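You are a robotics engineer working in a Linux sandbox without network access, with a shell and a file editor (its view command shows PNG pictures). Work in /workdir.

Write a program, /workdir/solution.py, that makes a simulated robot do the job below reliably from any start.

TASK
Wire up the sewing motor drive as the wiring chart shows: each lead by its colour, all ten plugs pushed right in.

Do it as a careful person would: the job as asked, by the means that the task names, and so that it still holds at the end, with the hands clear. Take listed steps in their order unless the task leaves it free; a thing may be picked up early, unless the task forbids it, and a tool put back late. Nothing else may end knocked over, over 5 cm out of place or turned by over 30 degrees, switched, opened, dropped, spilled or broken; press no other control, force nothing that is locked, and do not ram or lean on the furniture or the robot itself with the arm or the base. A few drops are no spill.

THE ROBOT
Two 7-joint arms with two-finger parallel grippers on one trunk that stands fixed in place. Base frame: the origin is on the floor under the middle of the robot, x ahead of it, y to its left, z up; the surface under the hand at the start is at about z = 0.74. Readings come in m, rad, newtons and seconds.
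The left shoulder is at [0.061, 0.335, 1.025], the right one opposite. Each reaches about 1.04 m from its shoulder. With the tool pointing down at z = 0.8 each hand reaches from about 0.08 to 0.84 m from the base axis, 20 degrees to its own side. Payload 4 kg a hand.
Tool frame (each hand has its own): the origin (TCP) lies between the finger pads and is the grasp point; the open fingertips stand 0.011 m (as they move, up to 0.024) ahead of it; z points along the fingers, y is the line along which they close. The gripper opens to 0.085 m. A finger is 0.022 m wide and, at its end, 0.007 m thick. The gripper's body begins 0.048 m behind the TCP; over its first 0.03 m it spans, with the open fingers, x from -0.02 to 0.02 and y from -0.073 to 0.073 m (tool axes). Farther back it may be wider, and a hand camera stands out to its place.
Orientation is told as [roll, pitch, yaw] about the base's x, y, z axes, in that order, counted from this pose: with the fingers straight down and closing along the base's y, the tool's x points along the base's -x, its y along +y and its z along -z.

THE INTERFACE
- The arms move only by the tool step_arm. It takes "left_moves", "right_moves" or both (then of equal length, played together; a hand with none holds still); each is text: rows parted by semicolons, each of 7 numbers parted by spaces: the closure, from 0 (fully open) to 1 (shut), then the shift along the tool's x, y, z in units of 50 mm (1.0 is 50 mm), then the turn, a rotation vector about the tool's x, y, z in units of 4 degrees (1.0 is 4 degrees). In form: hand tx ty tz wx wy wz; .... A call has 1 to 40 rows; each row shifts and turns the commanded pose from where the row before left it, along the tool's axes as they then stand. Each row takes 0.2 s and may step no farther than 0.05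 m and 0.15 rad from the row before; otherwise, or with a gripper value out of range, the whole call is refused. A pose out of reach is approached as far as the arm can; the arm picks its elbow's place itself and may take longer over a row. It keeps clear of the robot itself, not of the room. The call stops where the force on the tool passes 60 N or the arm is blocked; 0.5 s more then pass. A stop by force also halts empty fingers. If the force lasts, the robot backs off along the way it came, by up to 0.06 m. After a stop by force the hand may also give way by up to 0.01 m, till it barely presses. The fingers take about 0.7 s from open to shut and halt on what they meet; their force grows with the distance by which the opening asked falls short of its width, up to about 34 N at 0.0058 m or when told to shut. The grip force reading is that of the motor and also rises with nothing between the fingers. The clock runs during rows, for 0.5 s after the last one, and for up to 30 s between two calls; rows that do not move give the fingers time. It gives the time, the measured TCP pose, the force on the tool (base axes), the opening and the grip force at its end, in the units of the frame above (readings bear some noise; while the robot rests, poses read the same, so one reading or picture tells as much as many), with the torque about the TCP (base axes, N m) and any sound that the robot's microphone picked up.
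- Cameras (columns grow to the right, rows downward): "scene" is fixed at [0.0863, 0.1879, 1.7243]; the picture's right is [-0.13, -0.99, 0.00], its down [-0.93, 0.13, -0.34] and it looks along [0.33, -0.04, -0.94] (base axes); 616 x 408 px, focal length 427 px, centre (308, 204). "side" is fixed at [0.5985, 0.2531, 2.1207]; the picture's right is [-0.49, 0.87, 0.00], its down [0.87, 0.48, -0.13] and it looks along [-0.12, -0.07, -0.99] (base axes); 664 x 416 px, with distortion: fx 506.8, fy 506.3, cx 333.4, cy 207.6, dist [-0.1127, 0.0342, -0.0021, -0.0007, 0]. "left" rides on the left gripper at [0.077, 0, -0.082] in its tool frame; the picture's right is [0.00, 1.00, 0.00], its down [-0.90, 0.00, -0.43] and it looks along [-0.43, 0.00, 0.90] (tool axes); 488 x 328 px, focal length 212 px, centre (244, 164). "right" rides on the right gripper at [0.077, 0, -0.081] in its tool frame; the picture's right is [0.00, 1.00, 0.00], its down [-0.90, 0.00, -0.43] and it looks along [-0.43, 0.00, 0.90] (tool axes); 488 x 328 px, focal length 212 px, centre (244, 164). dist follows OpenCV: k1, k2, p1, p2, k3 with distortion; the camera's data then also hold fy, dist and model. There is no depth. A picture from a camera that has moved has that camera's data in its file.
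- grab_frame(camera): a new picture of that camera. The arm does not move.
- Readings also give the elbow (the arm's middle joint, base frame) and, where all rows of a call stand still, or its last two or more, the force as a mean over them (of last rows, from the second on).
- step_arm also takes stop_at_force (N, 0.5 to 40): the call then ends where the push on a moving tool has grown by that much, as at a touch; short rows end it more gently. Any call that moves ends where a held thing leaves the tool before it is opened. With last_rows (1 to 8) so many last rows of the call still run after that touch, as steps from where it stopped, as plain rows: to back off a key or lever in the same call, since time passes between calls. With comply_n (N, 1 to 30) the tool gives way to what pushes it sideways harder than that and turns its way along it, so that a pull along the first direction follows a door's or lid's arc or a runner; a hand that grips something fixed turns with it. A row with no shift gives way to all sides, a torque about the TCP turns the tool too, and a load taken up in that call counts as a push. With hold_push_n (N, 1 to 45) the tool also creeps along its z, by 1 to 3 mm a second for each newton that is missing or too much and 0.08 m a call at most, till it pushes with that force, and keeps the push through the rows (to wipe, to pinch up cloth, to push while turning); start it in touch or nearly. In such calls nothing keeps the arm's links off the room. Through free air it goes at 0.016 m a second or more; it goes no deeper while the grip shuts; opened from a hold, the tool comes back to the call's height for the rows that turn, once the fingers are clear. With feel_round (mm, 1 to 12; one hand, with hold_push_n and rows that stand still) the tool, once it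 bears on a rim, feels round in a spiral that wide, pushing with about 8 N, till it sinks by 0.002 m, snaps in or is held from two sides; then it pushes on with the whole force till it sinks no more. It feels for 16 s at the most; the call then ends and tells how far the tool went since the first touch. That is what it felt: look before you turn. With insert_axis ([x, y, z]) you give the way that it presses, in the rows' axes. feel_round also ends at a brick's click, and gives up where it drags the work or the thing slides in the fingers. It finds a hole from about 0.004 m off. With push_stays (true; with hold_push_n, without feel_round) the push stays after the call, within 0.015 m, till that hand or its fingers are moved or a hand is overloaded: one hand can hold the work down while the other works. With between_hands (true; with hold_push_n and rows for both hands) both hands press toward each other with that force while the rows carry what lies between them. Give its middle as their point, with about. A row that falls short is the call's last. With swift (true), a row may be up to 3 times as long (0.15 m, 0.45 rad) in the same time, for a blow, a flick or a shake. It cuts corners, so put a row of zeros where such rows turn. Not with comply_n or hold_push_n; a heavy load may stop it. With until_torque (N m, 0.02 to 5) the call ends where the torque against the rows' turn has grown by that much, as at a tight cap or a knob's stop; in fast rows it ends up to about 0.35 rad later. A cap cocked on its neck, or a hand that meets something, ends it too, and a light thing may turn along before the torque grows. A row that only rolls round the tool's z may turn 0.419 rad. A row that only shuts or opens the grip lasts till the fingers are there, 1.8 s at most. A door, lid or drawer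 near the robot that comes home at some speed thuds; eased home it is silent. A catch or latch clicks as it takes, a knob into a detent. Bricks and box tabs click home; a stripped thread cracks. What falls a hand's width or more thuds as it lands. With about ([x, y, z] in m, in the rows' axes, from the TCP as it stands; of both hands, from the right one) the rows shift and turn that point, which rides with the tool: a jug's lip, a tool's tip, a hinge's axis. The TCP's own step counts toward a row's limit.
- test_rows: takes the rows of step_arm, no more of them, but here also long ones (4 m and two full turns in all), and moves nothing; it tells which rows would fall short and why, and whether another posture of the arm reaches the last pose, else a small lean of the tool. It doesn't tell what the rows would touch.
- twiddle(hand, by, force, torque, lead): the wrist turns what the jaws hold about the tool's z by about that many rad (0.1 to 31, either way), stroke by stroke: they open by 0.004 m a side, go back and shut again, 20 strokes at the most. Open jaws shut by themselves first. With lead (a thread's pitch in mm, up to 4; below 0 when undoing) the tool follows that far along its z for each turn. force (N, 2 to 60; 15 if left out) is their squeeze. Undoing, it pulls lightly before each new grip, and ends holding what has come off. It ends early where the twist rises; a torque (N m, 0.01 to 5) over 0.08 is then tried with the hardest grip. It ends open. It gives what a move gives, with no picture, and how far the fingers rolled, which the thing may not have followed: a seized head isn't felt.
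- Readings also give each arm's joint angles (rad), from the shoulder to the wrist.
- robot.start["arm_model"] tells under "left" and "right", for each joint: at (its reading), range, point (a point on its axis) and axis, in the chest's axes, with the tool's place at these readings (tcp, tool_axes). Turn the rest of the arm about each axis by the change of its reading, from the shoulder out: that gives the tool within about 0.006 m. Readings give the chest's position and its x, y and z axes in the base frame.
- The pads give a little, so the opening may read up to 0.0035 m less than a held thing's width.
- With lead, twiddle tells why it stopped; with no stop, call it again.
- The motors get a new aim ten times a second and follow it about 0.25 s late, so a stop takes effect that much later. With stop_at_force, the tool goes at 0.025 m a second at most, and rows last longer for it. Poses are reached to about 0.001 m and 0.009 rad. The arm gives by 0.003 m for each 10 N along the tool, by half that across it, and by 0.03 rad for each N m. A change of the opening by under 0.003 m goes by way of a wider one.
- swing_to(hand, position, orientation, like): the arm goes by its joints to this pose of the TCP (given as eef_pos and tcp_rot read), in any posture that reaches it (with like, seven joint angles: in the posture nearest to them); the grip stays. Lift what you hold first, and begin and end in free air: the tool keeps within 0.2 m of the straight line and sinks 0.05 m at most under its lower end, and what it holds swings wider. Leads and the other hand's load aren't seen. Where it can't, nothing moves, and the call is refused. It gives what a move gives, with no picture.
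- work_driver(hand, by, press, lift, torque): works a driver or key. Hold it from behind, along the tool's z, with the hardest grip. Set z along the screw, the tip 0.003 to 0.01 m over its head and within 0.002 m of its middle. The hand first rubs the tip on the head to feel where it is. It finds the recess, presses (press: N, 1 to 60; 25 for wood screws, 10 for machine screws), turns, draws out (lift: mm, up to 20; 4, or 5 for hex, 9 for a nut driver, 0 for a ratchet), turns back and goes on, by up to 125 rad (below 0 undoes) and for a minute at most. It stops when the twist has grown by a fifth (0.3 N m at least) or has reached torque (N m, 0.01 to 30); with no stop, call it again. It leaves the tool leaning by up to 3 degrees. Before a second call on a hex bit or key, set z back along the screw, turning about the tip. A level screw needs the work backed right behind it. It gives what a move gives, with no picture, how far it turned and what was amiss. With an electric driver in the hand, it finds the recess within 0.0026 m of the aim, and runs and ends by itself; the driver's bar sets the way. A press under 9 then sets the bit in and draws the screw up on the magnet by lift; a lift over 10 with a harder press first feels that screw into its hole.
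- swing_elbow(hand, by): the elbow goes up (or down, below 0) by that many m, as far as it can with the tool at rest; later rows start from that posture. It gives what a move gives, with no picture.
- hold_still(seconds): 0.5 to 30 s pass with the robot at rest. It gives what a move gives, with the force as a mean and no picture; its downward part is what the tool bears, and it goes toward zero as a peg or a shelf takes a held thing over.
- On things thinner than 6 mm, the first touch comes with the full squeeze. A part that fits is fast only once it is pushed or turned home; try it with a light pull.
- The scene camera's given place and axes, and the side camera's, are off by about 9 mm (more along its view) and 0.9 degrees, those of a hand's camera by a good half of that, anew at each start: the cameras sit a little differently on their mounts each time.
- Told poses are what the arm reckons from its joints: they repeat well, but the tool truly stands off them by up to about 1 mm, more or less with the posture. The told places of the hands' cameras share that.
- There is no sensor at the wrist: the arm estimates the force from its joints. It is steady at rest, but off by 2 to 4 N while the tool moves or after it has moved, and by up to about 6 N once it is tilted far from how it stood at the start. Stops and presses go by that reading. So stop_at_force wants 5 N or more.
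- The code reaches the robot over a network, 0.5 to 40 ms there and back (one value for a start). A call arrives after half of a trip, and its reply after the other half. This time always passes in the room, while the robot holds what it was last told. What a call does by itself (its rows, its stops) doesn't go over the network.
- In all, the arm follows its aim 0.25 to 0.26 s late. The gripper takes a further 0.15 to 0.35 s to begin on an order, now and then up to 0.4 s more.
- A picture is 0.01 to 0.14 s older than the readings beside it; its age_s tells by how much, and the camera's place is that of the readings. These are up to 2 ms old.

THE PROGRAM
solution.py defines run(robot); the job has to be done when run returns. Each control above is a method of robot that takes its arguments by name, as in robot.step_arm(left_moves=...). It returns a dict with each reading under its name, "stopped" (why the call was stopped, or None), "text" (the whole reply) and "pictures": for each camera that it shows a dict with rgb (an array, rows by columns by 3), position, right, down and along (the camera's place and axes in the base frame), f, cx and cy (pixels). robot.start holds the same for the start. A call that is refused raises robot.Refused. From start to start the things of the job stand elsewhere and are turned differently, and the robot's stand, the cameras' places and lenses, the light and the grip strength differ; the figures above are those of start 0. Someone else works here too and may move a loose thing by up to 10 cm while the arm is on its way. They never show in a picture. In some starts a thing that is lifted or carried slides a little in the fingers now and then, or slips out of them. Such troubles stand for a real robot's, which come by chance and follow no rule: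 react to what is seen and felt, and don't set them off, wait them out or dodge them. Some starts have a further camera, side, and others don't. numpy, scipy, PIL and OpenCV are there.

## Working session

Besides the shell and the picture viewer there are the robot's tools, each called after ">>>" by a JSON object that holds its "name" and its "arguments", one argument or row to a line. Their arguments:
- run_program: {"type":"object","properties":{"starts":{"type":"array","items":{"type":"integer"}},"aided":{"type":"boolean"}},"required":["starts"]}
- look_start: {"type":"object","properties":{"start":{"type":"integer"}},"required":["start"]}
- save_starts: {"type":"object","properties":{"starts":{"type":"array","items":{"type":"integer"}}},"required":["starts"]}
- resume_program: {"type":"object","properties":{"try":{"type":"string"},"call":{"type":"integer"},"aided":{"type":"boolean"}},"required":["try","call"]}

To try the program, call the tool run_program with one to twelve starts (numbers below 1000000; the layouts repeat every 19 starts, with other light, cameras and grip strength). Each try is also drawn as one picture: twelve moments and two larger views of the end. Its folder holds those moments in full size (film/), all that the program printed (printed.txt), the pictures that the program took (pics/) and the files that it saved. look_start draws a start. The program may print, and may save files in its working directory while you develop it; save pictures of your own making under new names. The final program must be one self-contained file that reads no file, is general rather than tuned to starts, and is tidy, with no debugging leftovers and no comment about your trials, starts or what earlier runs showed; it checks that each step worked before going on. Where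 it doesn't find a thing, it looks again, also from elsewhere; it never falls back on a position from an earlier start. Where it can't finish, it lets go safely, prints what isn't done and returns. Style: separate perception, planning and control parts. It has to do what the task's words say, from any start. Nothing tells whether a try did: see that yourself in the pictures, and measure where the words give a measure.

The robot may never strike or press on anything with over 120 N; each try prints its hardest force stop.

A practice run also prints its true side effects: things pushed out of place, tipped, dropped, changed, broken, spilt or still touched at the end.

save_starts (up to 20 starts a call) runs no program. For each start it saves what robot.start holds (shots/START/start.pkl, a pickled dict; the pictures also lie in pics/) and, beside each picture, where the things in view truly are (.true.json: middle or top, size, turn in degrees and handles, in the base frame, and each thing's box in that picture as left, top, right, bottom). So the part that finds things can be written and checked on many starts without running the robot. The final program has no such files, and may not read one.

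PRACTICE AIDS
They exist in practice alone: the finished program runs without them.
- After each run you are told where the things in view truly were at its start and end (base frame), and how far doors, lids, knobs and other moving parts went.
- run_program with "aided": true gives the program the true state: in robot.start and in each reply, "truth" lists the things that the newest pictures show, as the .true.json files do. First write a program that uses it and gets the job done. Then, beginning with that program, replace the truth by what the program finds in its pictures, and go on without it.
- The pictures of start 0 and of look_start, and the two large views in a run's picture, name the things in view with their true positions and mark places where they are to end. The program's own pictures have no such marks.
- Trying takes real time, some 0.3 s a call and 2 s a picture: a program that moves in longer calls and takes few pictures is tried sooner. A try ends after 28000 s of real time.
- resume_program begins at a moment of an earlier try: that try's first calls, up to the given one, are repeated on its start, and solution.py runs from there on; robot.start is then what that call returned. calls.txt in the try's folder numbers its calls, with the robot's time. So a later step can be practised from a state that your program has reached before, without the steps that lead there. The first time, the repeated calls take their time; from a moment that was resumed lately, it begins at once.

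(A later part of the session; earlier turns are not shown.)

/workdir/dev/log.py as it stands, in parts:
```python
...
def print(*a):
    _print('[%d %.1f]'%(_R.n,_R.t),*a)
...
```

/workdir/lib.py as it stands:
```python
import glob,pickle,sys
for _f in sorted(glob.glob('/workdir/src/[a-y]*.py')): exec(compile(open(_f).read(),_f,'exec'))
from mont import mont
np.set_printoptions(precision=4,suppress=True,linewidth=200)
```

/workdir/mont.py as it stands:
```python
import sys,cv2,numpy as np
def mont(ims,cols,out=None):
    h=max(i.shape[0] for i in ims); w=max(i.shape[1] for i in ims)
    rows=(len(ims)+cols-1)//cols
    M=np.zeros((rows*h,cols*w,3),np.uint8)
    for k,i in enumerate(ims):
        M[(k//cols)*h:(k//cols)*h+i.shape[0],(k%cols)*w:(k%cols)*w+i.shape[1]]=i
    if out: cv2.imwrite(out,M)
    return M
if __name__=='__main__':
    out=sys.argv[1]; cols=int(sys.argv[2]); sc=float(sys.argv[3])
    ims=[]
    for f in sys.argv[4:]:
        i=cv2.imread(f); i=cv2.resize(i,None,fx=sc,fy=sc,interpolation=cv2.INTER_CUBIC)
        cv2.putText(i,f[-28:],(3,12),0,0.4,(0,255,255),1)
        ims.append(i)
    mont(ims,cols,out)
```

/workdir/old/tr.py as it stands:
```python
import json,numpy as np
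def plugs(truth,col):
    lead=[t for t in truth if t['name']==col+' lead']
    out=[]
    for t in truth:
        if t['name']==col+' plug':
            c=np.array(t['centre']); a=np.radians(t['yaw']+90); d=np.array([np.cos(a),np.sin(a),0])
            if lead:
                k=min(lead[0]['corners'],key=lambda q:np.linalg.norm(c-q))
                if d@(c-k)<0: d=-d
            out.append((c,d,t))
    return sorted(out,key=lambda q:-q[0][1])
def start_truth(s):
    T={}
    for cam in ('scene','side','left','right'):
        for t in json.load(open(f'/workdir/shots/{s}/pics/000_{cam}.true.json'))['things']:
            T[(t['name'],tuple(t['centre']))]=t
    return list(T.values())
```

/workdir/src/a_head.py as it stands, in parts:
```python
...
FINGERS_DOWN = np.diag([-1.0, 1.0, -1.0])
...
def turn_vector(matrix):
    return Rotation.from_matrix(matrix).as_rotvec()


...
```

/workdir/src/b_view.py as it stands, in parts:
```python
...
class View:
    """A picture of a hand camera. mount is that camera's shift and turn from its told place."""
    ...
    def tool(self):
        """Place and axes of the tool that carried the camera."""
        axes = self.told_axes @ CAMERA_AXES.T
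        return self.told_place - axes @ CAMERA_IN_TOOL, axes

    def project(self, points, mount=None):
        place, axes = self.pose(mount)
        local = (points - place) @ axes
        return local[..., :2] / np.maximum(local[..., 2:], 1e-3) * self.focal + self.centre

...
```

>>> {"name": "run_program", "arguments": {
  "starts": [19,20,2,3,23,5,6,7,8,28,10,30],
  "aided": true
}}

```text
start 19: the program ran to its end; ended at 37 s after 21 calls; force stops 0; side effects: none; picture: runs/008_start19/film.png
truly, at the start (base frame, m): black lead middle [0.417, 0.062, 0.744]; black plug middle [0.402, 0.247, 0.746], turned -2.0 degrees; black plug middle [0.454, -0.121, 0.746], turned -166.0 degrees; yellow lead middle [0.338, 0.076, 0.742]; yellow plug middle [0.358, 0.261, 0.746], turned 178.0 degrees; yellow plug middle [0.317, -0.11, 0.746], turned 180.0 degrees; blue lead middle [0.442, 0.172, 0.742]; blue plug middle [0.429, 0.358, 0.746], turned -173.0 degrees; blue plug middle [0.444, -0.013, 0.746], turned -162.0 degrees; red lead middle [0.333, 0.253, 0.742]; red plug middle [0.378, 0.434, 0.746], turned 171.0 degrees; red plug middle [0.288, 0.072, 0.746], turned 172.0 degrees; green lead middle [0.393, 0.171, 0.742]; green plug middle [0.391, 0.36, 0.746], turned -175.0 degrees; green plug middle [0.394, -0.018, 0.746], turned -172.0 degrees
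truly, at the end (base frame, m): black lead middle [0.417, 0.062, 0.744]; black plug middle [0.402, 0.247, 0.746], turned -2.0 degrees; black plug middle [0.454, -0.121, 0.746], turned -166.0 degrees; yellow lead middle [0.338, 0.076, 0.742]; yellow plug middle [0.358, 0.261, 0.746], turned 178.0 degrees; yellow plug middle [0.317, -0.11, 0.746], turned 180.0 degrees; blue lead middle [0.442, 0.172, 0.742]; blue plug middle [0.429, 0.358, 0.746], turned -173.0 degrees; blue plug middle [0.444, -0.013, 0.746], turned -162.0 degrees; red lead middle [0.333, 0.253, 0.742]; red plug middle [0.378, 0.434, 0.746], turned 171.0 degrees; red plug middle [0.288, 0.072, 0.746], turned 172.0 degrees; green lead middle [0.393, 0.171, 0.742]; green plug middle [0.391, 0.36, 0.746], turned -175.0 degrees; green plug middle [0.394, -0.018, 0.746], turned -172.0 degrees; grey darning wool middle [0.348, -0.488, 0.761], turned -90.0 degrees
[3 17.4] Edge(point=array([0.5   , 0.0496, 0.74  ]), yaw=np.float64(0.008726646259971648), left=np.float64(0.4000000000000009), right=np.float64(-0.23199999999999965)) [214.5    211.1562 198.0625] None
[21 37.0] [True, True, True, True, True, True, True, True, True]

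start 20: the program ran to its end; ended at 35 s after 21 calls; force stops 0; side effects: none; picture: runs/008_start20/film.png
truly, at the start (base frame, m): black lead middle [0.454, -0.047, 0.743]; black plug middle [0.457, 0.139, 0.747], turned 166.0 degrees; black plug middle [0.449, -0.234, 0.746], turned -4.0 degrees; yellow lead middle [0.395, -0.012, 0.742]; yellow plug middle [0.397, 0.174, 0.746], turned -176.0 degrees; yellow plug middle [0.392, -0.199, 0.746], turned -175.0 degrees; blue lead middle [0.491, 0.017, 0.742]; blue plug middle [0.496, 0.204, 0.746], turned -174.0 degrees; blue plug middle [0.486, -0.169, 0.746], turned -175.0 degrees; red lead middle [0.328, 0.009, 0.742]; red plug middle [0.337, 0.195, 0.746], turned -177.0 degrees; red plug middle [0.319, -0.178, 0.746], turned -177.0 degrees; green lead middle [0.477, 0.156, 0.742]; green plug middle [0.508, 0.342, 0.746], turned 178.0 degrees; green plug middle [0.424, -0.024, 0.746], turned 170.0 degrees; case lid middle [0.55, -0.405, 0.776], turned -180.0 degrees
truly, at the end (base frame, m): black lead middle [0.454, -0.047, 0.743]; black plug middle [0.457, 0.139, 0.747], turned 166.0 degrees; black plug middle [0.449, -0.234, 0.746], turned -4.0 degrees; yellow lead middle [0.395, -0.012, 0.742]; yellow plug middle [0.397, 0.174, 0.746], turned -176.0 degrees; yellow plug middle [0.392, -0.199, 0.746], turned -175.0 degrees; blue lead middle [0.491, 0.017, 0.742]; blue plug middle [0.496, 0.204, 0.746], turned -174.0 degrees; blue plug middle [0.486, -0.169, 0.746], turned -175.0 degrees; red lead middle [0.328, 0.009, 0.742]; red plug middle [0.337, 0.195, 0.746], turned -177.0 degrees; red plug middle [0.319, -0.178, 0.746], turned -177.0 degrees; green lead middle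 [0.477, 0.156, 0.742]; green plug middle [0.508, 0.342, 0.746], turned 178.0 degrees; green plug middle [0.424, -0.024, 0.746], turned 170.0 degrees; red button tube middle [0.332, -0.55, 0.762], turned -90.0 degrees
[3 20.2] Edge(point=array([0.556 , 0.0499, 0.74  ]), yaw=np.float64(-0.008726646259971648), left=np.float64(0.2940000000000008), right=np.float64(-0.32399999999999973)) [167.5    167.1953 163.9805] None
[21 34.9] [True, True, True, True, True, True, True, True, True]

start 2: the program ran to its end; ended at 32 s after 21 calls; force stops 0; side effects: none; picture: runs/008_start2/film.png
truly, at the start (base frame, m): black lead middle [0.439, -0.005, 0.742]; black plug middle [0.424, 0.179, 0.746], turned 179.0 degrees; black plug middle [0.471, -0.188, 0.746], turned -169.0 degrees; yellow lead middle [0.359, -0.067, 0.742]; yellow plug middle [0.351, 0.12, 0.746], turned -173.0 degrees; yellow plug middle [0.367, -0.253, 0.746], turned -172.0 degrees; blue lead middle [0.447, 0.081, 0.743]; blue plug middle [0.446, 0.267, 0.746], turned 2.0 degrees; blue plug middle [0.468, -0.103, 0.747], turned -179.0 degrees; red lead middle [0.311, 0.035, 0.742]; red plug middle [0.332, 0.221, 0.746], turned 179.0 degrees; red plug middle [0.29, -0.151, 0.746], turned 179.0 degrees; green lead middle [0.399, -0.037, 0.742]; green plug middle [0.385, 0.152, 0.746], turned -171.0 degrees; green plug middle [0.413, -0.225, 0.746], turned -169.0 degrees; case lid middle [0.5, -0.405, 0.776], turned -180.0 degrees
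truly, at the end (base frame, m): black lead middle [0.439, -0.005, 0.742]; black plug middle [0.424, 0.179, 0.746], turned 179.0 degrees; black plug middle [0.471, -0.188, 0.746], turned -169.0 degrees; yellow lead middle [0.359, -0.067, 0.742]; yellow plug middle [0.351, 0.12, 0.746], turned -173.0 degrees; yellow plug middle [0.367, -0.253, 0.746], turned -172.0 degrees; blue lead middle [0.447, 0.081, 0.743]; blue plug middle [0.446, 0.267, 0.746], turned 2.0 degrees; blue plug middle [0.468, -0.103, 0.747], turned -179.0 degrees; red lead middle [0.311, 0.035, 0.742]; red plug middle [0.332, 0.221, 0.746], turned 179.0 degrees; red plug middle [0.29, -0.151, 0.746], turned 179.0 degrees; green lead middle [0.399, -0.037, 0.742]; green plug middle [0.385, 0.152, 0.746], turned -171.0 degrees; green plug middle [0.413, -0.225, 0.746], turned -169.0 degrees; red button tube middle [0.282, -0.55, 0.762], turned -90.0 degrees
[3 16.8] Edge(point=array([0.504, 0.05 , 0.74 ]), yaw=np.float64(0.0), left=np.float64(0.2960000000000008), right=np.float64(-0.32199999999999973)) [186.2725 190.8457 190.7104] None
[21 32.4] [True, True, True, True, True, True, True, True, True]

start 3: the program ran to its end; ended at 33 s after 21 calls; force stops 0; side effects: none; picture: runs/008_start3/film.png
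truly, at the start (base frame, m): black lead middle [0.457, -0.032, 0.742]; black plug middle [0.46, 0.154, 0.746], turned -176.0 degrees; black plug middle [0.454, -0.219, 0.746], turned -174.0 degrees; yellow lead middle [0.393, -0.058, 0.742]; yellow plug middle [0.401, 0.128, 0.746], turned 178.0 degrees; yellow plug middle [0.389, -0.245, 0.746], turned -174.0 degrees; blue lead middle [0.514, 0.099, 0.742]; blue plug middle [0.508, 0.286, 0.746], turned -173.0 degrees; blue plug middle [0.521, -0.088, 0.746], turned -172.0 degrees; red lead middle [0.385, 0.156, 0.742]; red plug middle [0.403, 0.342, 0.746], turned -180.0 degrees; red plug middle [0.369, -0.03, 0.746], turned -180.0 degrees; green lead middle [0.443, 0.089, 0.742]; green plug middle [0.455, 0.277, 0.746], turned -179.0 degrees; green plug middle [0.432, -0.1, 0.746], turned -177.0 degrees; case lid middle [0.55, -0.405, 0.776], turned -180.0 degrees
truly, at the end (base frame, m): black lead middle [0.457, -0.032, 0.742]; black plug middle [0.46, 0.154, 0.746], turned -176.0 degrees; black plug middle [0.454, -0.219, 0.746], turned -174.0 degrees; yellow lead middle [0.393, -0.058, 0.742]; yellow plug middle [0.401, 0.128, 0.746], turned 178.0 degrees; yellow plug middle [0.389, -0.245, 0.746], turned -174.0 degrees; blue lead middle [0.514, 0.099, 0.742]; blue plug middle [0.508, 0.286, 0.746], turned -173.0 degrees; blue plug middle [0.521, -0.088, 0.746], turned -172.0 degrees; red lead middle [0.385, 0.156, 0.742]; red plug middle [0.403, 0.342, 0.746], turned -180.0 degrees; red plug middle [0.369, -0.03, 0.746], turned -180.0 degrees; green lead middle [0.443, 0.089, 0.742]; green plug middle [0.455, 0.277, 0.746], turned -179.0 degrees; green plug middle [0.432, -0.1, 0.746], turned -177.0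 degrees; red button tube middle [0.332, -0.55, 0.762], turned -90.0 degrees
[3 18.4] Edge(point=array([0.56  , 0.0501, 0.74  ]), yaw=np.float64(0.008726646259971648), left=np.float64(0.2920000000000008), right=np.float64(-0.3159999999999997)) [174.9639 172.6704 163.375 ] None
[21 33.3] [True, True, True, True, True, True, True, True, True]

start 23: the program ran to its end; ended at 28 s after 21 calls; force stops 0; side effects: none; picture: runs/008_start23/film.png
truly, at the start (base frame, m): black lead middle [0.558, -0.04, 0.742]; black plug middle [0.565, 0.147, 0.746], turned -178.0 degrees; black plug middle [0.548, -0.226, 0.746], turned -176.0 degrees; yellow lead middle [0.489, -0.081, 0.745]; yellow plug middle [0.62, 0.03, 0.747], turned 103.0 degrees; yellow plug middle [0.441, -0.252, 0.747], turned 1.0 degrees; blue lead middle [0.606, 0.02, 0.742]; blue plug middle [0.603, 0.207, 0.746], turned -174.0 degrees; blue plug middle [0.609, -0.167, 0.746], turned -172.0 degrees; red lead middle [0.551, 0.133, 0.743]; red plug middle [0.59, 0.312, 0.746], turned -23.0 degrees; red plug middle [0.592, -0.037, 0.747], turned -156.0 degrees; green lead middle [0.53, 0.047, 0.744]; green plug middle [0.51, 0.234, 0.746], turned 11.0 degrees; green plug middle [0.505, -0.137, 0.746], turned 165.0 degrees; brown darning wool middle [0.432, -0.4, 0.761], turned -90.0 degrees
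truly, at the end (base frame, m): black lead middle [0.558, -0.04, 0.742]; black plug middle [0.565, 0.147, 0.746], turned -178.0 degrees; black plug middle [0.548, -0.226, 0.746], turned -176.0 degrees; yellow lead middle [0.489, -0.081, 0.745]; yellow plug middle [0.62, 0.03, 0.747], turned 103.0 degrees; yellow plug middle [0.441, -0.252, 0.747], turned 1.0 degrees; blue lead middle [0.606, 0.02, 0.742]; blue plug middle [0.603, 0.207, 0.746], turned -174.0 degrees; blue plug middle [0.609, -0.167, 0.746], turned -172.0 degrees; red lead middle [0.551, 0.133, 0.743]; red plug middle [0.592, -0.037, 0.747], turned -156.0 degrees; green lead middle [0.53, 0.047, 0.744]; green plug middle [0.51, 0.234, 0.746], turned 11.0 degrees; green plug middle [0.505, -0.137, 0.746], turned 165.0 degrees; red button tube middle [0.432, -0.55, 0.762], turned -90.0 degrees; yellow beeswax block middle [0.432, -0.475, 0.758], turned -90.0 degrees
[3 14.2] Edge(point=array([0.652, 0.05 , 0.74 ]), yaw=np.float64(0.0), left=np.float64(0.3000000000000008), right=np.float64(-0.3179999999999997)) [206.8809 206.5156 201.4238] None
[21 28.2] [True, True, True, True, True, True, True, True, True]

start 5: the program ran to its end; ended at 34 s after 21 calls; force stops 0; side effects: none; picture: runs/008_start5/film.png
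truly, at the start (base frame, m): black lead middle [0.422, 0.042, 0.742]; black plug middle [0.407, 0.227, 0.746], turned -170.0 degrees; black plug middle [0.441, -0.142, 0.746], turned -167.0 degrees; yellow lead middle [0.379, -0.031, 0.742]; yellow plug middle [0.394, 0.155, 0.746], turned -178.0 degrees; yellow plug middle [0.364, -0.217, 0.746], turned -176.0 degrees; blue lead middle [0.443, 0.122, 0.742]; blue plug middle [0.421, 0.307, 0.746], turned -173.0 degrees; blue plug middle [0.465, -0.062, 0.746], turned -173.0 degrees; red lead middle [0.282, 0.091, 0.742]; red plug middle [0.298, 0.277, 0.746], turned -180.0 degrees; red plug middle [0.266, -0.095, 0.746], turned -179.0 degrees; green lead middle [0.361, 0.178, 0.742]; green plug middle [0.36, 0.366, 0.746], turned -173.0 degrees; green plug middle [0.341, -0.01, 0.746], turned 170.0 degrees; case lid middle [0.5, -0.355, 0.776], turned -180.0 degrees
truly, at the end (base frame, m): black lead middle [0.422, 0.042, 0.742]; black plug middle [0.407, 0.227, 0.746], turned -170.0 degrees; black plug middle [0.441, -0.142, 0.746], turned -167.0 degrees; yellow lead middle [0.379, -0.031, 0.742]; yellow plug middle [0.394, 0.155, 0.746], turned -178.0 degrees; yellow plug middle [0.364, -0.217, 0.746], turned -176.0 degrees; blue lead middle [0.443, 0.122, 0.742]; blue plug middle [0.421, 0.307, 0.746], turned -173.0 degrees; blue plug middle [0.465, -0.062, 0.746], turned -173.0 degrees; red lead middle [0.282, 0.091, 0.742]; red plug middle [0.298, 0.277, 0.746], turned -180.0 degrees; red plug middle [0.266, -0.095, 0.746], turned -179.0 degrees; green lead middle [0.361, 0.178, 0.742]; green plug middle [0.36, 0.366, 0.746], turned -173.0 degrees; green plug middle [0.341, -0.01, 0.746], turned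 170.0 degrees; red button tube middle [0.282, -0.5, 0.762], turned -90.0 degrees
[3 17.5] Edge(point=array([0.508 , 0.0504, 0.74  ]), yaw=np.float64(-0.008726646259971648), left=np.float64(0.35000000000000087), right=np.float64(-0.2619999999999997)) [162.8481 168.2012 164.    ] None
[21 34.4] [True, True, True, True, True, True, True, True, True]

start 6: the program ran to its end; ended at 32 s after 21 calls; force stops 0; side effects: none; picture: runs/008_start6/film.png
truly, at the start (base frame, m): black lead middle [0.417, -0.005, 0.743]; black plug middle [0.363, 0.173, 0.747], turned -171.0 degrees; black plug middle [0.443, -0.189, 0.746], turned 3.0 degrees; yellow lead middle [0.352, 0.022, 0.742]; yellow plug middle [0.347, 0.209, 0.746], turned -174.0 degrees; yellow plug middle [0.355, -0.164, 0.746], turned -171.0 degrees; blue lead middle [0.471, 0.134, 0.742]; blue plug middle [0.465, 0.321, 0.746], turned -173.0 degrees; blue plug middle [0.478, -0.052, 0.746], turned -172.0 degrees; red lead middle [0.293, 0.175, 0.742]; red plug middle [0.318, 0.36, 0.746], turned 178.0 degrees; red plug middle [0.268, -0.01, 0.746], turned 178.0 degrees; green lead middle [0.398, 0.073, 0.742]; green plug middle [0.408, 0.261, 0.746], turned -177.0 degrees; green plug middle [0.387, -0.115, 0.746], turned -177.0 degrees; case lid middle [0.5, -0.405, 0.776], turned -180.0 degrees
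truly, at the end (base frame, m): black lead middle [0.417, -0.005, 0.743]; black plug middle [0.363, 0.173, 0.747], turned -171.0 degrees; black plug middle [0.443, -0.189, 0.746], turned 3.0 degrees; yellow lead middle [0.352, 0.022, 0.742]; yellow plug middle [0.347, 0.209, 0.746], turned -174.0 degrees; yellow plug middle [0.355, -0.164, 0.746], turned -171.0 degrees; blue lead middle [0.471, 0.134, 0.742]; blue plug middle [0.465, 0.321, 0.746], turned -173.0 degrees; blue plug middle [0.478, -0.052, 0.746], turned -172.0 degrees; red lead middle [0.293, 0.175, 0.742]; red plug middle [0.318, 0.36, 0.746], turned 178.0 degrees; red plug middle [0.268, -0.01, 0.746], turned 178.0 degrees; green lead middle [0.398, 0.073, 0.742]; green plug middle [0.408, 0.261, 0.746], turned -177.0 degrees; green plug middle [0.387, -0.115, 0.746], turned -177.0 degrees; red button tube middle [0.282, -0.55, 0.762], turned -90.0 degrees
[3 16.7] Edge(point=array([0.506, 0.05 , 0.74 ]), yaw=np.float64(0.0), left=np.float64(0.3060000000000008), right=np.float64(-0.3179999999999997)) [171.2842 171.1875 164.9785] None
[21 31.8] [True, True, True, True, True, True, True, True, True]

start 7: the program ran to its end; ended at 28 s after 21 calls; force stops 0; side effects: none; picture: runs/008_start7/film.png
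truly, at the start (base frame, m): black lead middle [0.537, -0.037, 0.742]; black plug middle [0.528, 0.15, 0.746], turned -178.0 degrees; black plug middle [0.55, -0.223, 0.746], turned -169.0 degrees; yellow lead middle [0.432, -0.001, 0.742]; yellow plug middle [0.436, 0.186, 0.746], turned -177.0 degrees; yellow plug middle [0.427, -0.188, 0.746], turned -176.0 degrees; blue lead middle [0.548, 0.069, 0.742]; blue plug middle [0.529, 0.255, 0.746], turned -168.0 degrees; blue plug middle [0.567, -0.117, 0.746], turned -165.0 degrees; red lead middle [0.373, 0.094, 0.742]; red plug middle [0.375, 0.28, 0.746], turned -175.0 degrees; red plug middle [0.373, -0.093, 0.746], turned -175.0 degrees; green lead middle [0.478, 0.101, 0.742]; green plug middle [0.467, 0.29, 0.746], turned -172.0 degrees; green plug middle [0.489, -0.087, 0.746], turned -170.0 degrees; brown darning wool middle [0.382, -0.4, 0.761], turned -90.0 degrees
truly, at the end (base frame, m): black lead middle [0.537, -0.037, 0.742]; black plug middle [0.528, 0.15, 0.746], turned -178.0 degrees; black plug middle [0.55, -0.223, 0.746], turned -169.0 degrees; yellow lead middle [0.432, -0.001, 0.742]; yellow plug middle [0.436, 0.186, 0.746], turned -177.0 degrees; yellow plug middle [0.427, -0.188, 0.746], turned -176.0 degrees; blue lead middle [0.548, 0.069, 0.742]; blue plug middle [0.529, 0.255, 0.746], turned -168.0 degrees; blue plug middle [0.567, -0.117, 0.746], turned -165.0 degrees; red lead middle [0.373, 0.094, 0.742]; red plug middle [0.375, 0.28, 0.746], turned -175.0 degrees; red plug middle [0.373, -0.093, 0.746], turned -175.0 degrees; green lead middle [0.478, 0.101, 0.742]; green plug middle [0.467, 0.29, 0.746], turned -172.0 degrees; green plug middle [0.489, -0.087, 0.746],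 turned -170.0 degrees; red button tube middle [0.382, -0.55, 0.762], turned -90.0 degrees
[3 14.7] Edge(point=array([0.604 , 0.0509, 0.74  ]), yaw=np.float64(0.017453292519943295), left=np.float64(0.2880000000000008), right=np.float64(-0.33199999999999974)) [172.5312 168.6367 163.3125] None
[21 27.6] [True, True, True, True, True, True, True, True, True]

start 8: the program ran to its end; ended at 34 s after 21 calls; force stops 0; side effects: none; picture: runs/008_start8/film.png
truly, at the start (base frame, m): black lead middle [0.465, -0.058, 0.742]; black plug middle [0.451, 0.129, 0.746], turned -171.0 degrees; black plug middle [0.478, -0.244, 0.746], turned -169.0 degrees; yellow lead middle [0.412, -0.008, 0.742]; yellow plug middle [0.403, 0.178, 0.746], turned -173.0 degrees; yellow plug middle [0.421, -0.195, 0.746], turned -171.0 degrees; blue lead middle [0.518, 0.103, 0.742]; blue plug middle [0.514, 0.29, 0.746], turned -174.0 degrees; blue plug middle [0.523, -0.084, 0.746], turned -172.0 degrees; red lead middle [0.348, 0.155, 0.742]; red plug middle [0.376, 0.339, 0.746], turned 177.0 degrees; red plug middle [0.32, -0.03, 0.746], turned 177.0 degrees; green lead middle [0.447, 0.091, 0.742]; green plug middle [0.454, 0.28, 0.746], turned -177.0 degrees; green plug middle [0.44, -0.097, 0.746], turned -176.0 degrees; case lid middle [0.55, -0.405, 0.776], turned -180.0 degrees
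truly, at the end (base frame, m): black lead middle [0.465, -0.058, 0.742]; black plug middle [0.451, 0.129, 0.746], turned -171.0 degrees; black plug middle [0.478, -0.244, 0.746], turned -169.0 degrees; yellow lead middle [0.412, -0.008, 0.742]; yellow plug middle [0.403, 0.178, 0.746], turned -173.0 degrees; yellow plug middle [0.421, -0.195, 0.746], turned -171.0 degrees; blue lead middle [0.518, 0.103, 0.742]; blue plug middle [0.514, 0.29, 0.746], turned -174.0 degrees; blue plug middle [0.523, -0.084, 0.746], turned -172.0 degrees; red lead middle [0.348, 0.155, 0.742]; red plug middle [0.376, 0.339, 0.746], turned 177.0 degrees; red plug middle [0.32, -0.03, 0.746], turned 177.0 degrees; green lead middle [0.447, 0.091, 0.742]; green plug middle [0.454, 0.28, 0.746], turned -177.0 degrees; green plug middle [0.44, -0.097, 0.746], turned -176.0 degrees; red button tube middle [0.332, -0.55, 0.762], turned -90.0 degrees
[3 18.9] Edge(point=array([0.556, 0.05 , 0.74 ]), yaw=np.float64(0.0), left=np.float64(0.2980000000000008), right=np.float64(-0.32599999999999973)) [170.7935 163.3086 153.0312] None
[21 33.8] [True, True, True, True, True, True, True, True, True]

start 28: the program ran to its end; ended at 31 s after 21 calls; force stops 0; side effects: none; picture: runs/008_start28/film.png
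truly, at the start (base frame, m): black lead middle [0.525, -0.068, 0.742]; black plug middle [0.528, 0.119, 0.746], turned -176.0 degrees; black plug middle [0.52, -0.255, 0.746], turned -177.0 degrees; yellow lead middle [0.372, -0.032, 0.742]; yellow plug middle [0.321, 0.147, 0.746], turned -159.0 degrees; yellow plug middle [0.424, -0.212, 0.746], turned -157.0 degrees; blue lead middle [0.49, -0.001, 0.744]; blue plug middle [0.489, 0.183, 0.746], turned 3.0 degrees; blue plug middle [0.433, -0.17, 0.747], turned 128.0 degrees; red lead middle [0.382, 0.181, 0.742]; red plug middle [0.392, 0.368, 0.746], turned -177.0 degrees; red plug middle [0.373, -0.005, 0.746], turned -177.0 degrees; green lead middle [0.472, 0.068, 0.742]; green plug middle [0.46, 0.257, 0.746], turned -172.0 degrees; green plug middle [0.482, -0.12, 0.746], turned -11.0 degrees; case lid middle [0.55, -0.405, 0.776], turned -180.0 degrees
truly, at the end (base frame, m): black lead middle [0.525, -0.068, 0.742]; black plug middle [0.528, 0.119, 0.746], turned -176.0 degrees; black plug middle [0.52, -0.255, 0.746], turned -177.0 degrees; yellow lead middle [0.372, -0.032, 0.742]; yellow plug middle [0.321, 0.147, 0.746], turned -159.0 degrees; yellow plug middle [0.424, -0.212, 0.746], turned -157.0 degrees; blue lead middle [0.49, -0.001, 0.744]; blue plug middle [0.489, 0.183, 0.746], turned 3.0 degrees; blue plug middle [0.433, -0.17, 0.747], turned 128.0 degrees; red lead middle [0.382, 0.181, 0.742]; red plug middle [0.392, 0.368, 0.746], turned -177.0 degrees; red plug middle [0.373, -0.005, 0.746], turned -177.0 degrees; green lead middle [0.472, 0.068, 0.742]; green plug middle [0.46, 0.257, 0.746], turned -172.0 degrees; green plug middle [0.482, -0.12, 0.746], turned -11.0 degrees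; red button tube middle [0.332, -0.55, 0.762], turned -90.0 degrees
[3 15.5] Edge(point=array([0.55, 0.05, 0.74]), yaw=np.float64(-0.008726646259971648), left=np.float64(0.2960000000000008), right=np.float64(-0.32799999999999974)) [180.4639 180.625  175.9053] None
[21 31.0] [True, True, True, True, True, True, True, True, True]

start 10: the program ran to its end; ended at 31 s after 21 calls; force stops 0; side effects: none; picture: runs/008_start10/film.png
truly, at the start (base frame, m): black lead middle [0.496, -0.023, 0.747]; black plug middle [0.385, 0.094, 0.749], turned 174.0 degrees; black plug middle [0.51, -0.199, 0.746], turned 176.0 degrees; yellow lead middle [0.398, -0.054, 0.742]; yellow plug middle [0.391, 0.132, 0.746], turned -78.0 degrees; yellow plug middle [0.401, -0.241, 0.746], turned -173.0 degrees; blue lead middle [0.519, 0.065, 0.743]; blue plug middle [0.53, 0.25, 0.746], turned -18.0 degrees; blue plug middle [0.542, -0.119, 0.747], turned 168.0 degrees; red lead middle [0.378, 0.065, 0.742]; red plug middle [0.382, 0.251, 0.746], turned -174.0 degrees; red plug middle [0.375, -0.122, 0.746], turned -175.0 degrees; green lead middle [0.422, 0.105, 0.742]; green plug middle [0.422, 0.294, 0.746], turned -175.0 degrees; green plug middle [0.423, -0.084, 0.746], turned -173.0 degrees; case lid middle [0.55, -0.405, 0.776], turned -180.0 degrees
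truly, at the end (base frame, m): black lead middle [0.496, -0.023, 0.747]; black plug middle [0.385, 0.094, 0.749], turned 174.0 degrees; black plug middle [0.51, -0.199, 0.746], turned 176.0 degrees; yellow lead middle [0.398, -0.054, 0.742]; yellow plug middle [0.391, 0.132, 0.746], turned -78.0 degrees; yellow plug middle [0.401, -0.241, 0.746], turned -173.0 degrees; blue lead middle [0.519, 0.065, 0.743]; blue plug middle [0.53, 0.25, 0.746], turned -18.0 degrees; blue plug middle [0.542, -0.119, 0.747], turned 168.0 degrees; red lead middle [0.378, 0.065, 0.742]; red plug middle [0.382, 0.251, 0.746], turned -174.0 degrees; red plug middle [0.375, -0.122, 0.746], turned -175.0 degrees; green lead middle [0.422, 0.105, 0.742]; green plug middle [0.422, 0.294, 0.746], turned -175.0 degrees; green plug middle [0.423, -0.084, 0.746], turned -173.0 degrees; red button tube middle [0.332, -0.55, 0.762], turned -90.0 degrees
[3 16.8] Edge(point=array([0.554, 0.05 , 0.74 ]), yaw=np.float64(0.008726646259971648), left=np.float64(0.2960000000000008), right=np.float64(-0.33399999999999974)) [178.4141 179.4092 180.875 ] None
[21 31.4] [True, True, True, True, True, True, True, True, True]

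start 30: the program ran to its end; ended at 33 s after 21 calls; force stops 0; side effects: none; picture: runs/008_start30/film.png
truly, at the start (base frame, m): black lead middle [0.454, -0.016, 0.747]; black plug middle [0.486, 0.166, 0.746], turned -16.0 degrees; black plug middle [0.463, -0.201, 0.746], turned -172.0 degrees; yellow lead middle [0.318, -0.017, 0.744]; yellow plug middle [0.276, 0.164, 0.746], turned 15.0 degrees; yellow plug middle [0.368, -0.197, 0.746], turned -164.0 degrees; blue lead middle [0.452, 0.083, 0.746]; blue plug middle [0.443, 0.269, 0.746], turned 178.0 degrees; blue plug middle [0.485, -0.1, 0.746], turned 16.0 degrees; red lead middle [0.31, 0.075, 0.742]; red plug middle [0.305, 0.261, 0.746], turned -174.0 degrees; red plug middle [0.314, -0.112, 0.746], turned -170.0 degrees; green lead middle [0.395, 0.123, 0.742]; green plug middle [0.398, 0.312, 0.746], turned -176.0 degrees; green plug middle [0.393, -0.066, 0.746], turned -174.0 degrees; case lid middle [0.5, -0.405, 0.776], turned -180.0 degrees
truly, at the end (base frame, m): black lead middle [0.454, -0.016, 0.747]; black plug middle [0.486, 0.166, 0.746], turned -16.0 degrees; black plug middle [0.463, -0.201, 0.746], turned -172.0 degrees; yellow lead middle [0.318, -0.017, 0.744]; yellow plug middle [0.276, 0.164, 0.746], turned 15.0 degrees; yellow plug middle [0.368, -0.197, 0.746], turned -164.0 degrees; blue lead middle [0.452, 0.083, 0.746]; blue plug middle [0.443, 0.269, 0.746], turned 178.0 degrees; blue plug middle [0.485, -0.1, 0.746], turned 16.0 degrees; red lead middle [0.31, 0.075, 0.742]; red plug middle [0.305, 0.261, 0.746], turned -174.0 degrees; red plug middle [0.314, -0.112, 0.746], turned -170.0 degrees; green lead middle [0.395, 0.123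, 0.742]; green plug middle [0.398, 0.312, 0.746], turned -176.0 degrees; green plug middle [0.393, -0.066, 0.746], turned -174.0 degrees; red button tube middle [0.282, -0.55, 0.762], turned -90.0 degrees
[3 16.1] Edge(point=array([0.502 , 0.0496, 0.74  ]), yaw=np.float64(0.008726646259971648), left=np.float64(0.3000000000000008), right=np.float64(-0.32999999999999974)) [163.709  158.6484 153.4883] None
[21 32.6] [True, True, True, True, True, True, True, True, True]
```

```bash
cd /workdir && cat >> tr.py <<'E'
import glob,cv2,pickle,os
def pics(run):
    out=[]
    for f in sorted(glob.glob(f'/workdir/runs/{run}/pics/*_left.png'))[1:]:
        p=json.load(open(f[:-3]+'json')); p['rgb']=cv2.imread(f)[...,::-1]; p['file']=os.path.basename(f); out.append(p)
    return out
def save(name,im,sc=1):
    im=np.clip(im,0,255).astype(np.uint8)
    if sc!=1: im=cv2.resize(im,None,fx=sc,fy=sc,interpolation=cv2.INTER_CUBIC)
    cv2.imwrite('/workdir/view/'+name+'.png',im[...,::-1] if im.ndim==3 else im)
def runs(pat): return sorted(os.path.basename(d) for d in glob.glob('/workdir/runs/'+pat))
E
python3 - <<'E'
from lib import *
from tr import *
ims=[]
for r in ['008_start19','008_start28','008_start5','008_start23']:
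    P=pics(r)
    m=np.mean([p['rgb'] for p in P],0)
    g=(m/255)**0.5*330
    sc=5
    v=View(P[0],np.zeros(6)); place,axes=v.tool()
    im=cv2.resize(np.clip(g[180:310,100:390],0,255).astype(np.uint8),None,fx=sc,fy=sc,interpolation=cv2.INTER_CUBIC)
    for s in(1,-1):
        C=np.array([[x,s*y,z] for x in(-.011,.011) for y in(.0426,.0501) for z in(-.0265,.011)])
        u=(v.project(place+C@axes.T)-[100,180]+0.5)*sc-0.5
        for a in range(8):
            for b in(1,2,4):
                if not a&b: cv2.line(im,tuple(u[a].astype(int)),tuple(u[a|b].astype(int)),(255,0,0),1)
    ims.append(im)
save('a',mont(ims[:2],1))
E
```

```text
Traceback (most recent call last):
  File "<stdin>", line 5, in <module>
  File "/workdir/tr.py", line 5, in pics
    p=json.load(open(f[:-3]+'json')); p['rgb']=cv2.imread(f)[...,::-1]; p['file']=os.path.basename(f); out.append(p)
      ^^^^
NameError: name 'json' is not defined. Did you forget to import 'json'?
```

View /workdir/view/a.png

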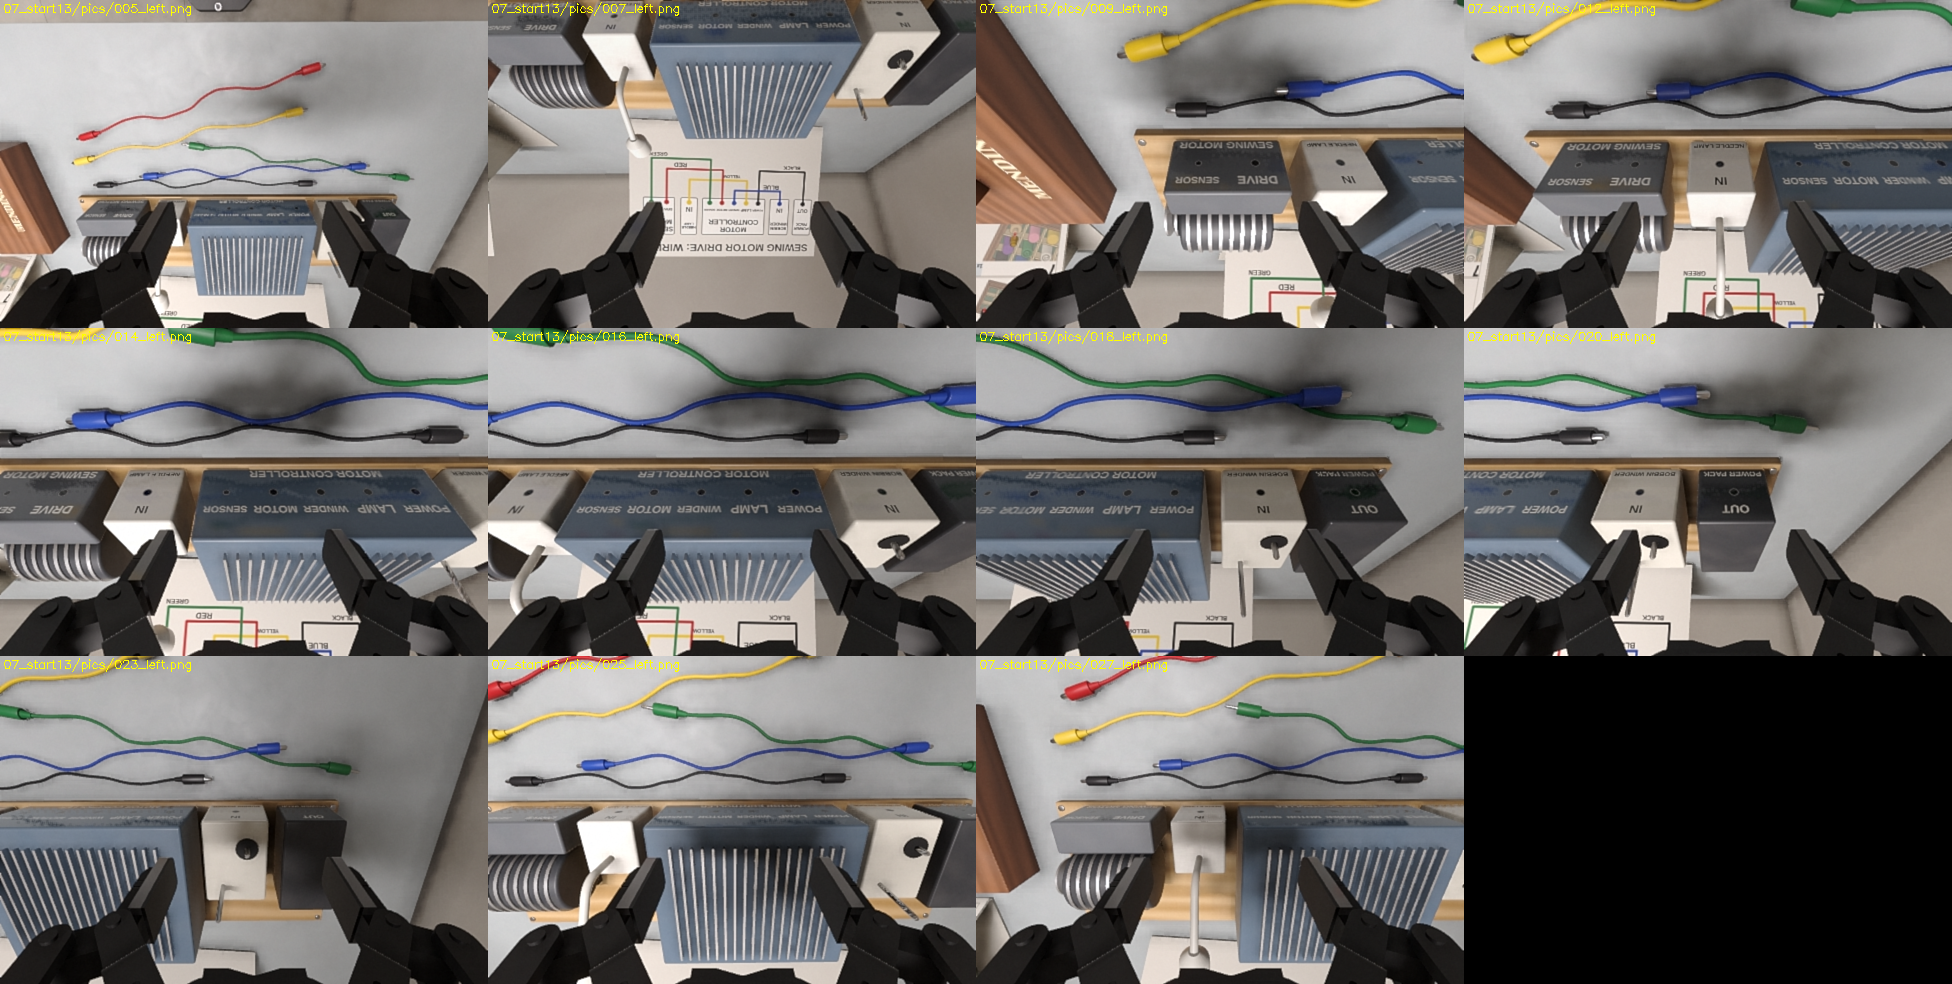

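```bash
cd /workdir && cat old/tr.py tr.py > tr2.py && mv tr2.py tr.py && rm view/a.png; python3 - <<'E'
from lib import *
from tr import *
ims=[]
for r in ['008_start19','008_start28']:
    P=pics(r)
    m=np.mean([p['rgb'] for p in P],0)
    g=(m/255)**0.5*330
    sc=4
    v=View(P[0],np.zeros(6)); place,axes=v.tool()
    im=cv2.resize(np.clip(g[180:328,90:400],0,255).astype(np.uint8),None,fx=sc,fy=sc,interpolation=cv2.INTER_CUBIC)
    for s in(1,-1):
        C=np.array([[x,s*y,z] for x in(-.011,.011) for y in(.0426,.0501) for z in(-.0265,.011)])
        u=(v.project(place+C@axes.T)-[90,180]+0.5)*sc-0.5
        for a in range(8):
            for b in(1,2,4):
                if not a&b: cv2.line(im,tuple(u[a].astype(int)),tuple(u[a|b].astype(int)),(255,0,0),1)
    ims.append(im)
save('a',mont(ims[:2],1))
E
```

```text
(no output)
```

View /workdir/view/a.png

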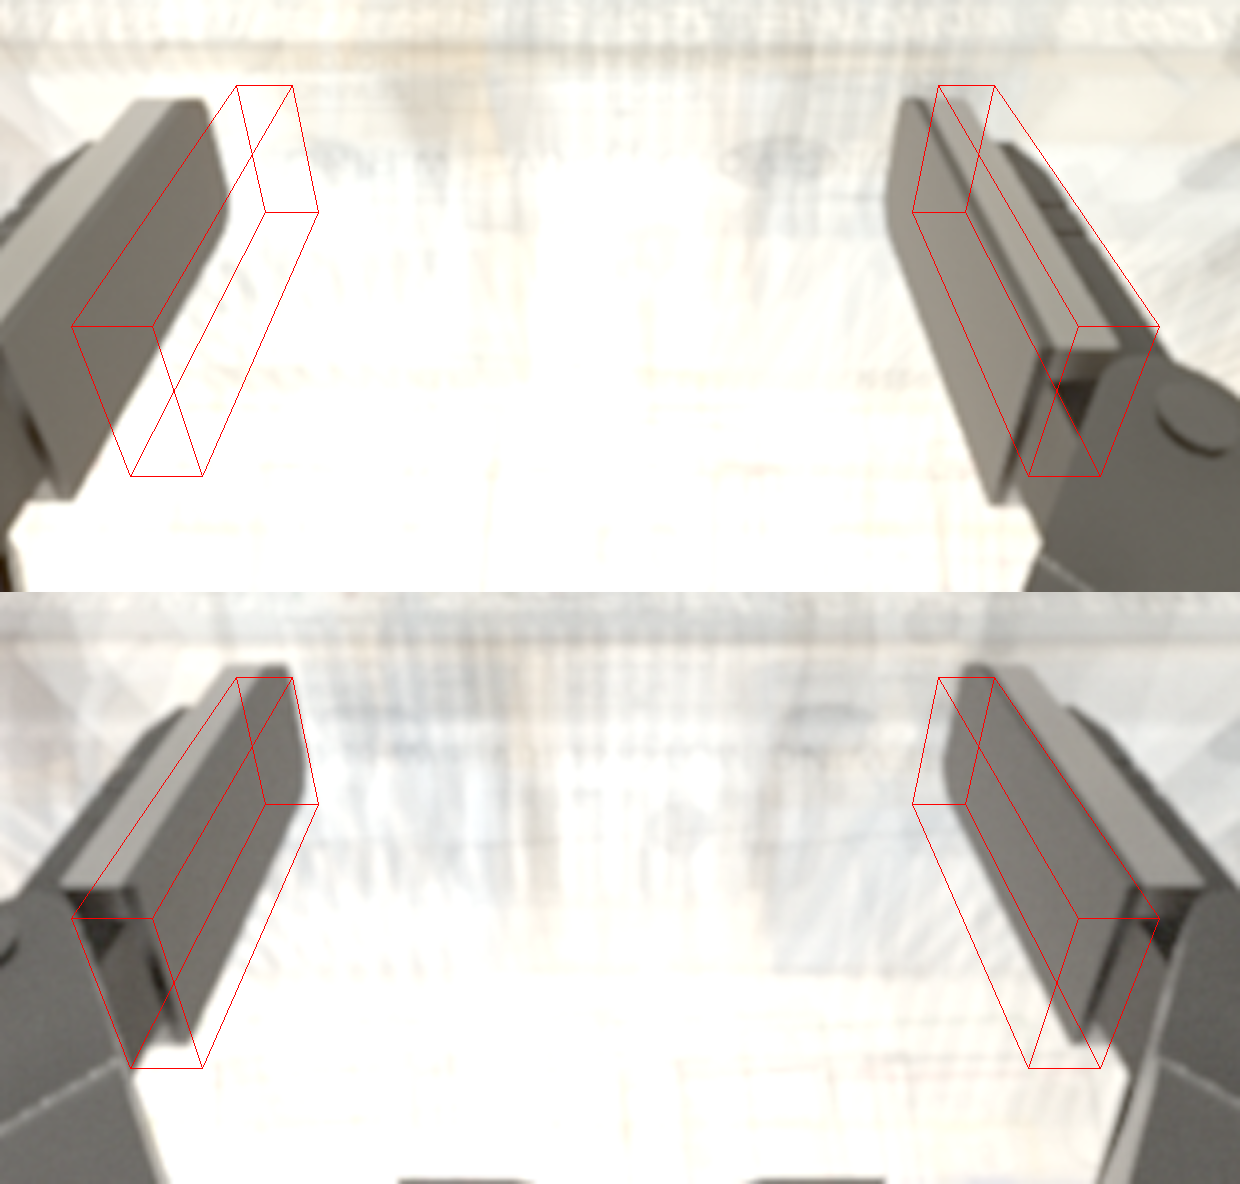

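```bash
cd /workdir && python3 - <<'E'
from lib import *
from tr import *
for r in runs('008*')[:6]:
    L=pickle.load(open(f'runs/{r}/log.pkl','rb'))
    D=[];A=[];C=[]
    for (n,name,k,e),(n2,name2,k2,e2) in zip(L,L[1:]):
        if name2=='grab_frame' and 'left_eef_pos' in e:
            p=e2['pictures']['left']; p['rgb']=np.zeros((2,2,3))
            v=View(p,np.zeros(6)); place,axes=v.tool()
            R=Rotation.from_euler('xyz',e['left_tcp_rot']).as_matrix()@FINGERS_DOWN
            D.append((place-e['left_eef_pos'])*1000); A.append(turn_vector(axes@R.T)*1000)
    print(r,np.round(D,1).T,np.round(A,1).T.mean(1),np.round(A,1).T.std(1),sep='\n')
E
```

```text
008_start10
[[-0.7 -1.2 -0.6 -0.5 -0.8 -0.5 -1.  -0.7 -0.7 -1. ]
 [ 0.2  0.3  0.1  0.3  0.4  0.6  0.1  0.7 -0.  -0.2]
 [-0.  -0.3 -0.5 -0.1 -0.3 -0.4 -0.2 -0.3 -0.2 -0.2]]
[-0.88  0.51  0.37]
[0.7208 0.5907 0.4518]
008_start19
[[ 1.1  0.8  0.8  1.   0.7  1.2  0.9  1.2  1.2  1.3]
 [ 0.2 -0.1 -0.1 -0.1  0.   0.1  0.1 -0.1 -0.1  0.2]
 [-0.2 -0.4 -0.1 -0.  -0.2 -0.1 -0.2  0.2 -0.6 -0.3]]
[1.01 0.15 1.22]
[0.5941 0.5005 0.8998]
008_start2
[[ 0.6  0.2  0.3  0.5  0.5  0.4  0.8  0.3  0.7  0.8]
 [ 0.5  0.4  0.7  0.9  0.8  0.6  0.6  0.9  0.7  0.6]
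 [-0.2 -0.1 -0.2 -0.2 -0.4 -0.3 -0.1 -0.3 -0.2  0.2]]
[ 0.9  -0.03 -0.93]
[0.7668 0.5292 0.6165]
008_start20
[[ 0.9  0.9  0.8  1.2  1.2  1.1  0.9  0.8  1.   0.9]
 [ 0.5  0.5  0.9  0.7  0.6  0.8  0.5  1.2  0.6  1. ]
 [-0.3 -0.1  0.2 -0.1 -0.1 -0.2 -0.2 -0.1 -0.2  0.1]]
[0.23 0.54 1.26]
[0.3743 0.7618 0.8002]
008_start23
[[ 0.  -0.2 -0.3 -0.5 -0.   0.2 -0.1  0.1  0.  -0.2]
 [ 1.1  1.   1.4  0.9  1.   1.2  1.3  1.1  1.1  1. ]
 [ 0.  -0.1 -0.1 -0.1 -0.3 -0.  -0.2 -0.1 -0.3 -0.2]]
[0.91 0.9  2.57]
[0.391  0.645  0.5274]
008_start28
[[-0.3 -0.3 -0.3 -0.2 -0.1 -0.   0.1  0.1 -0.  -0. ]
 [-0.5 -0.7 -0.7 -0.9 -0.8 -0.8 -0.9 -0.6 -0.9 -0.7]
 [-0.3 -0.1 -0.4  0.  -0.4 -0.5 -0.2 -0.1 -0.5 -0.1]]
[-0.15  0.98  0.06]
[0.6004 0.5344 0.5869]
```

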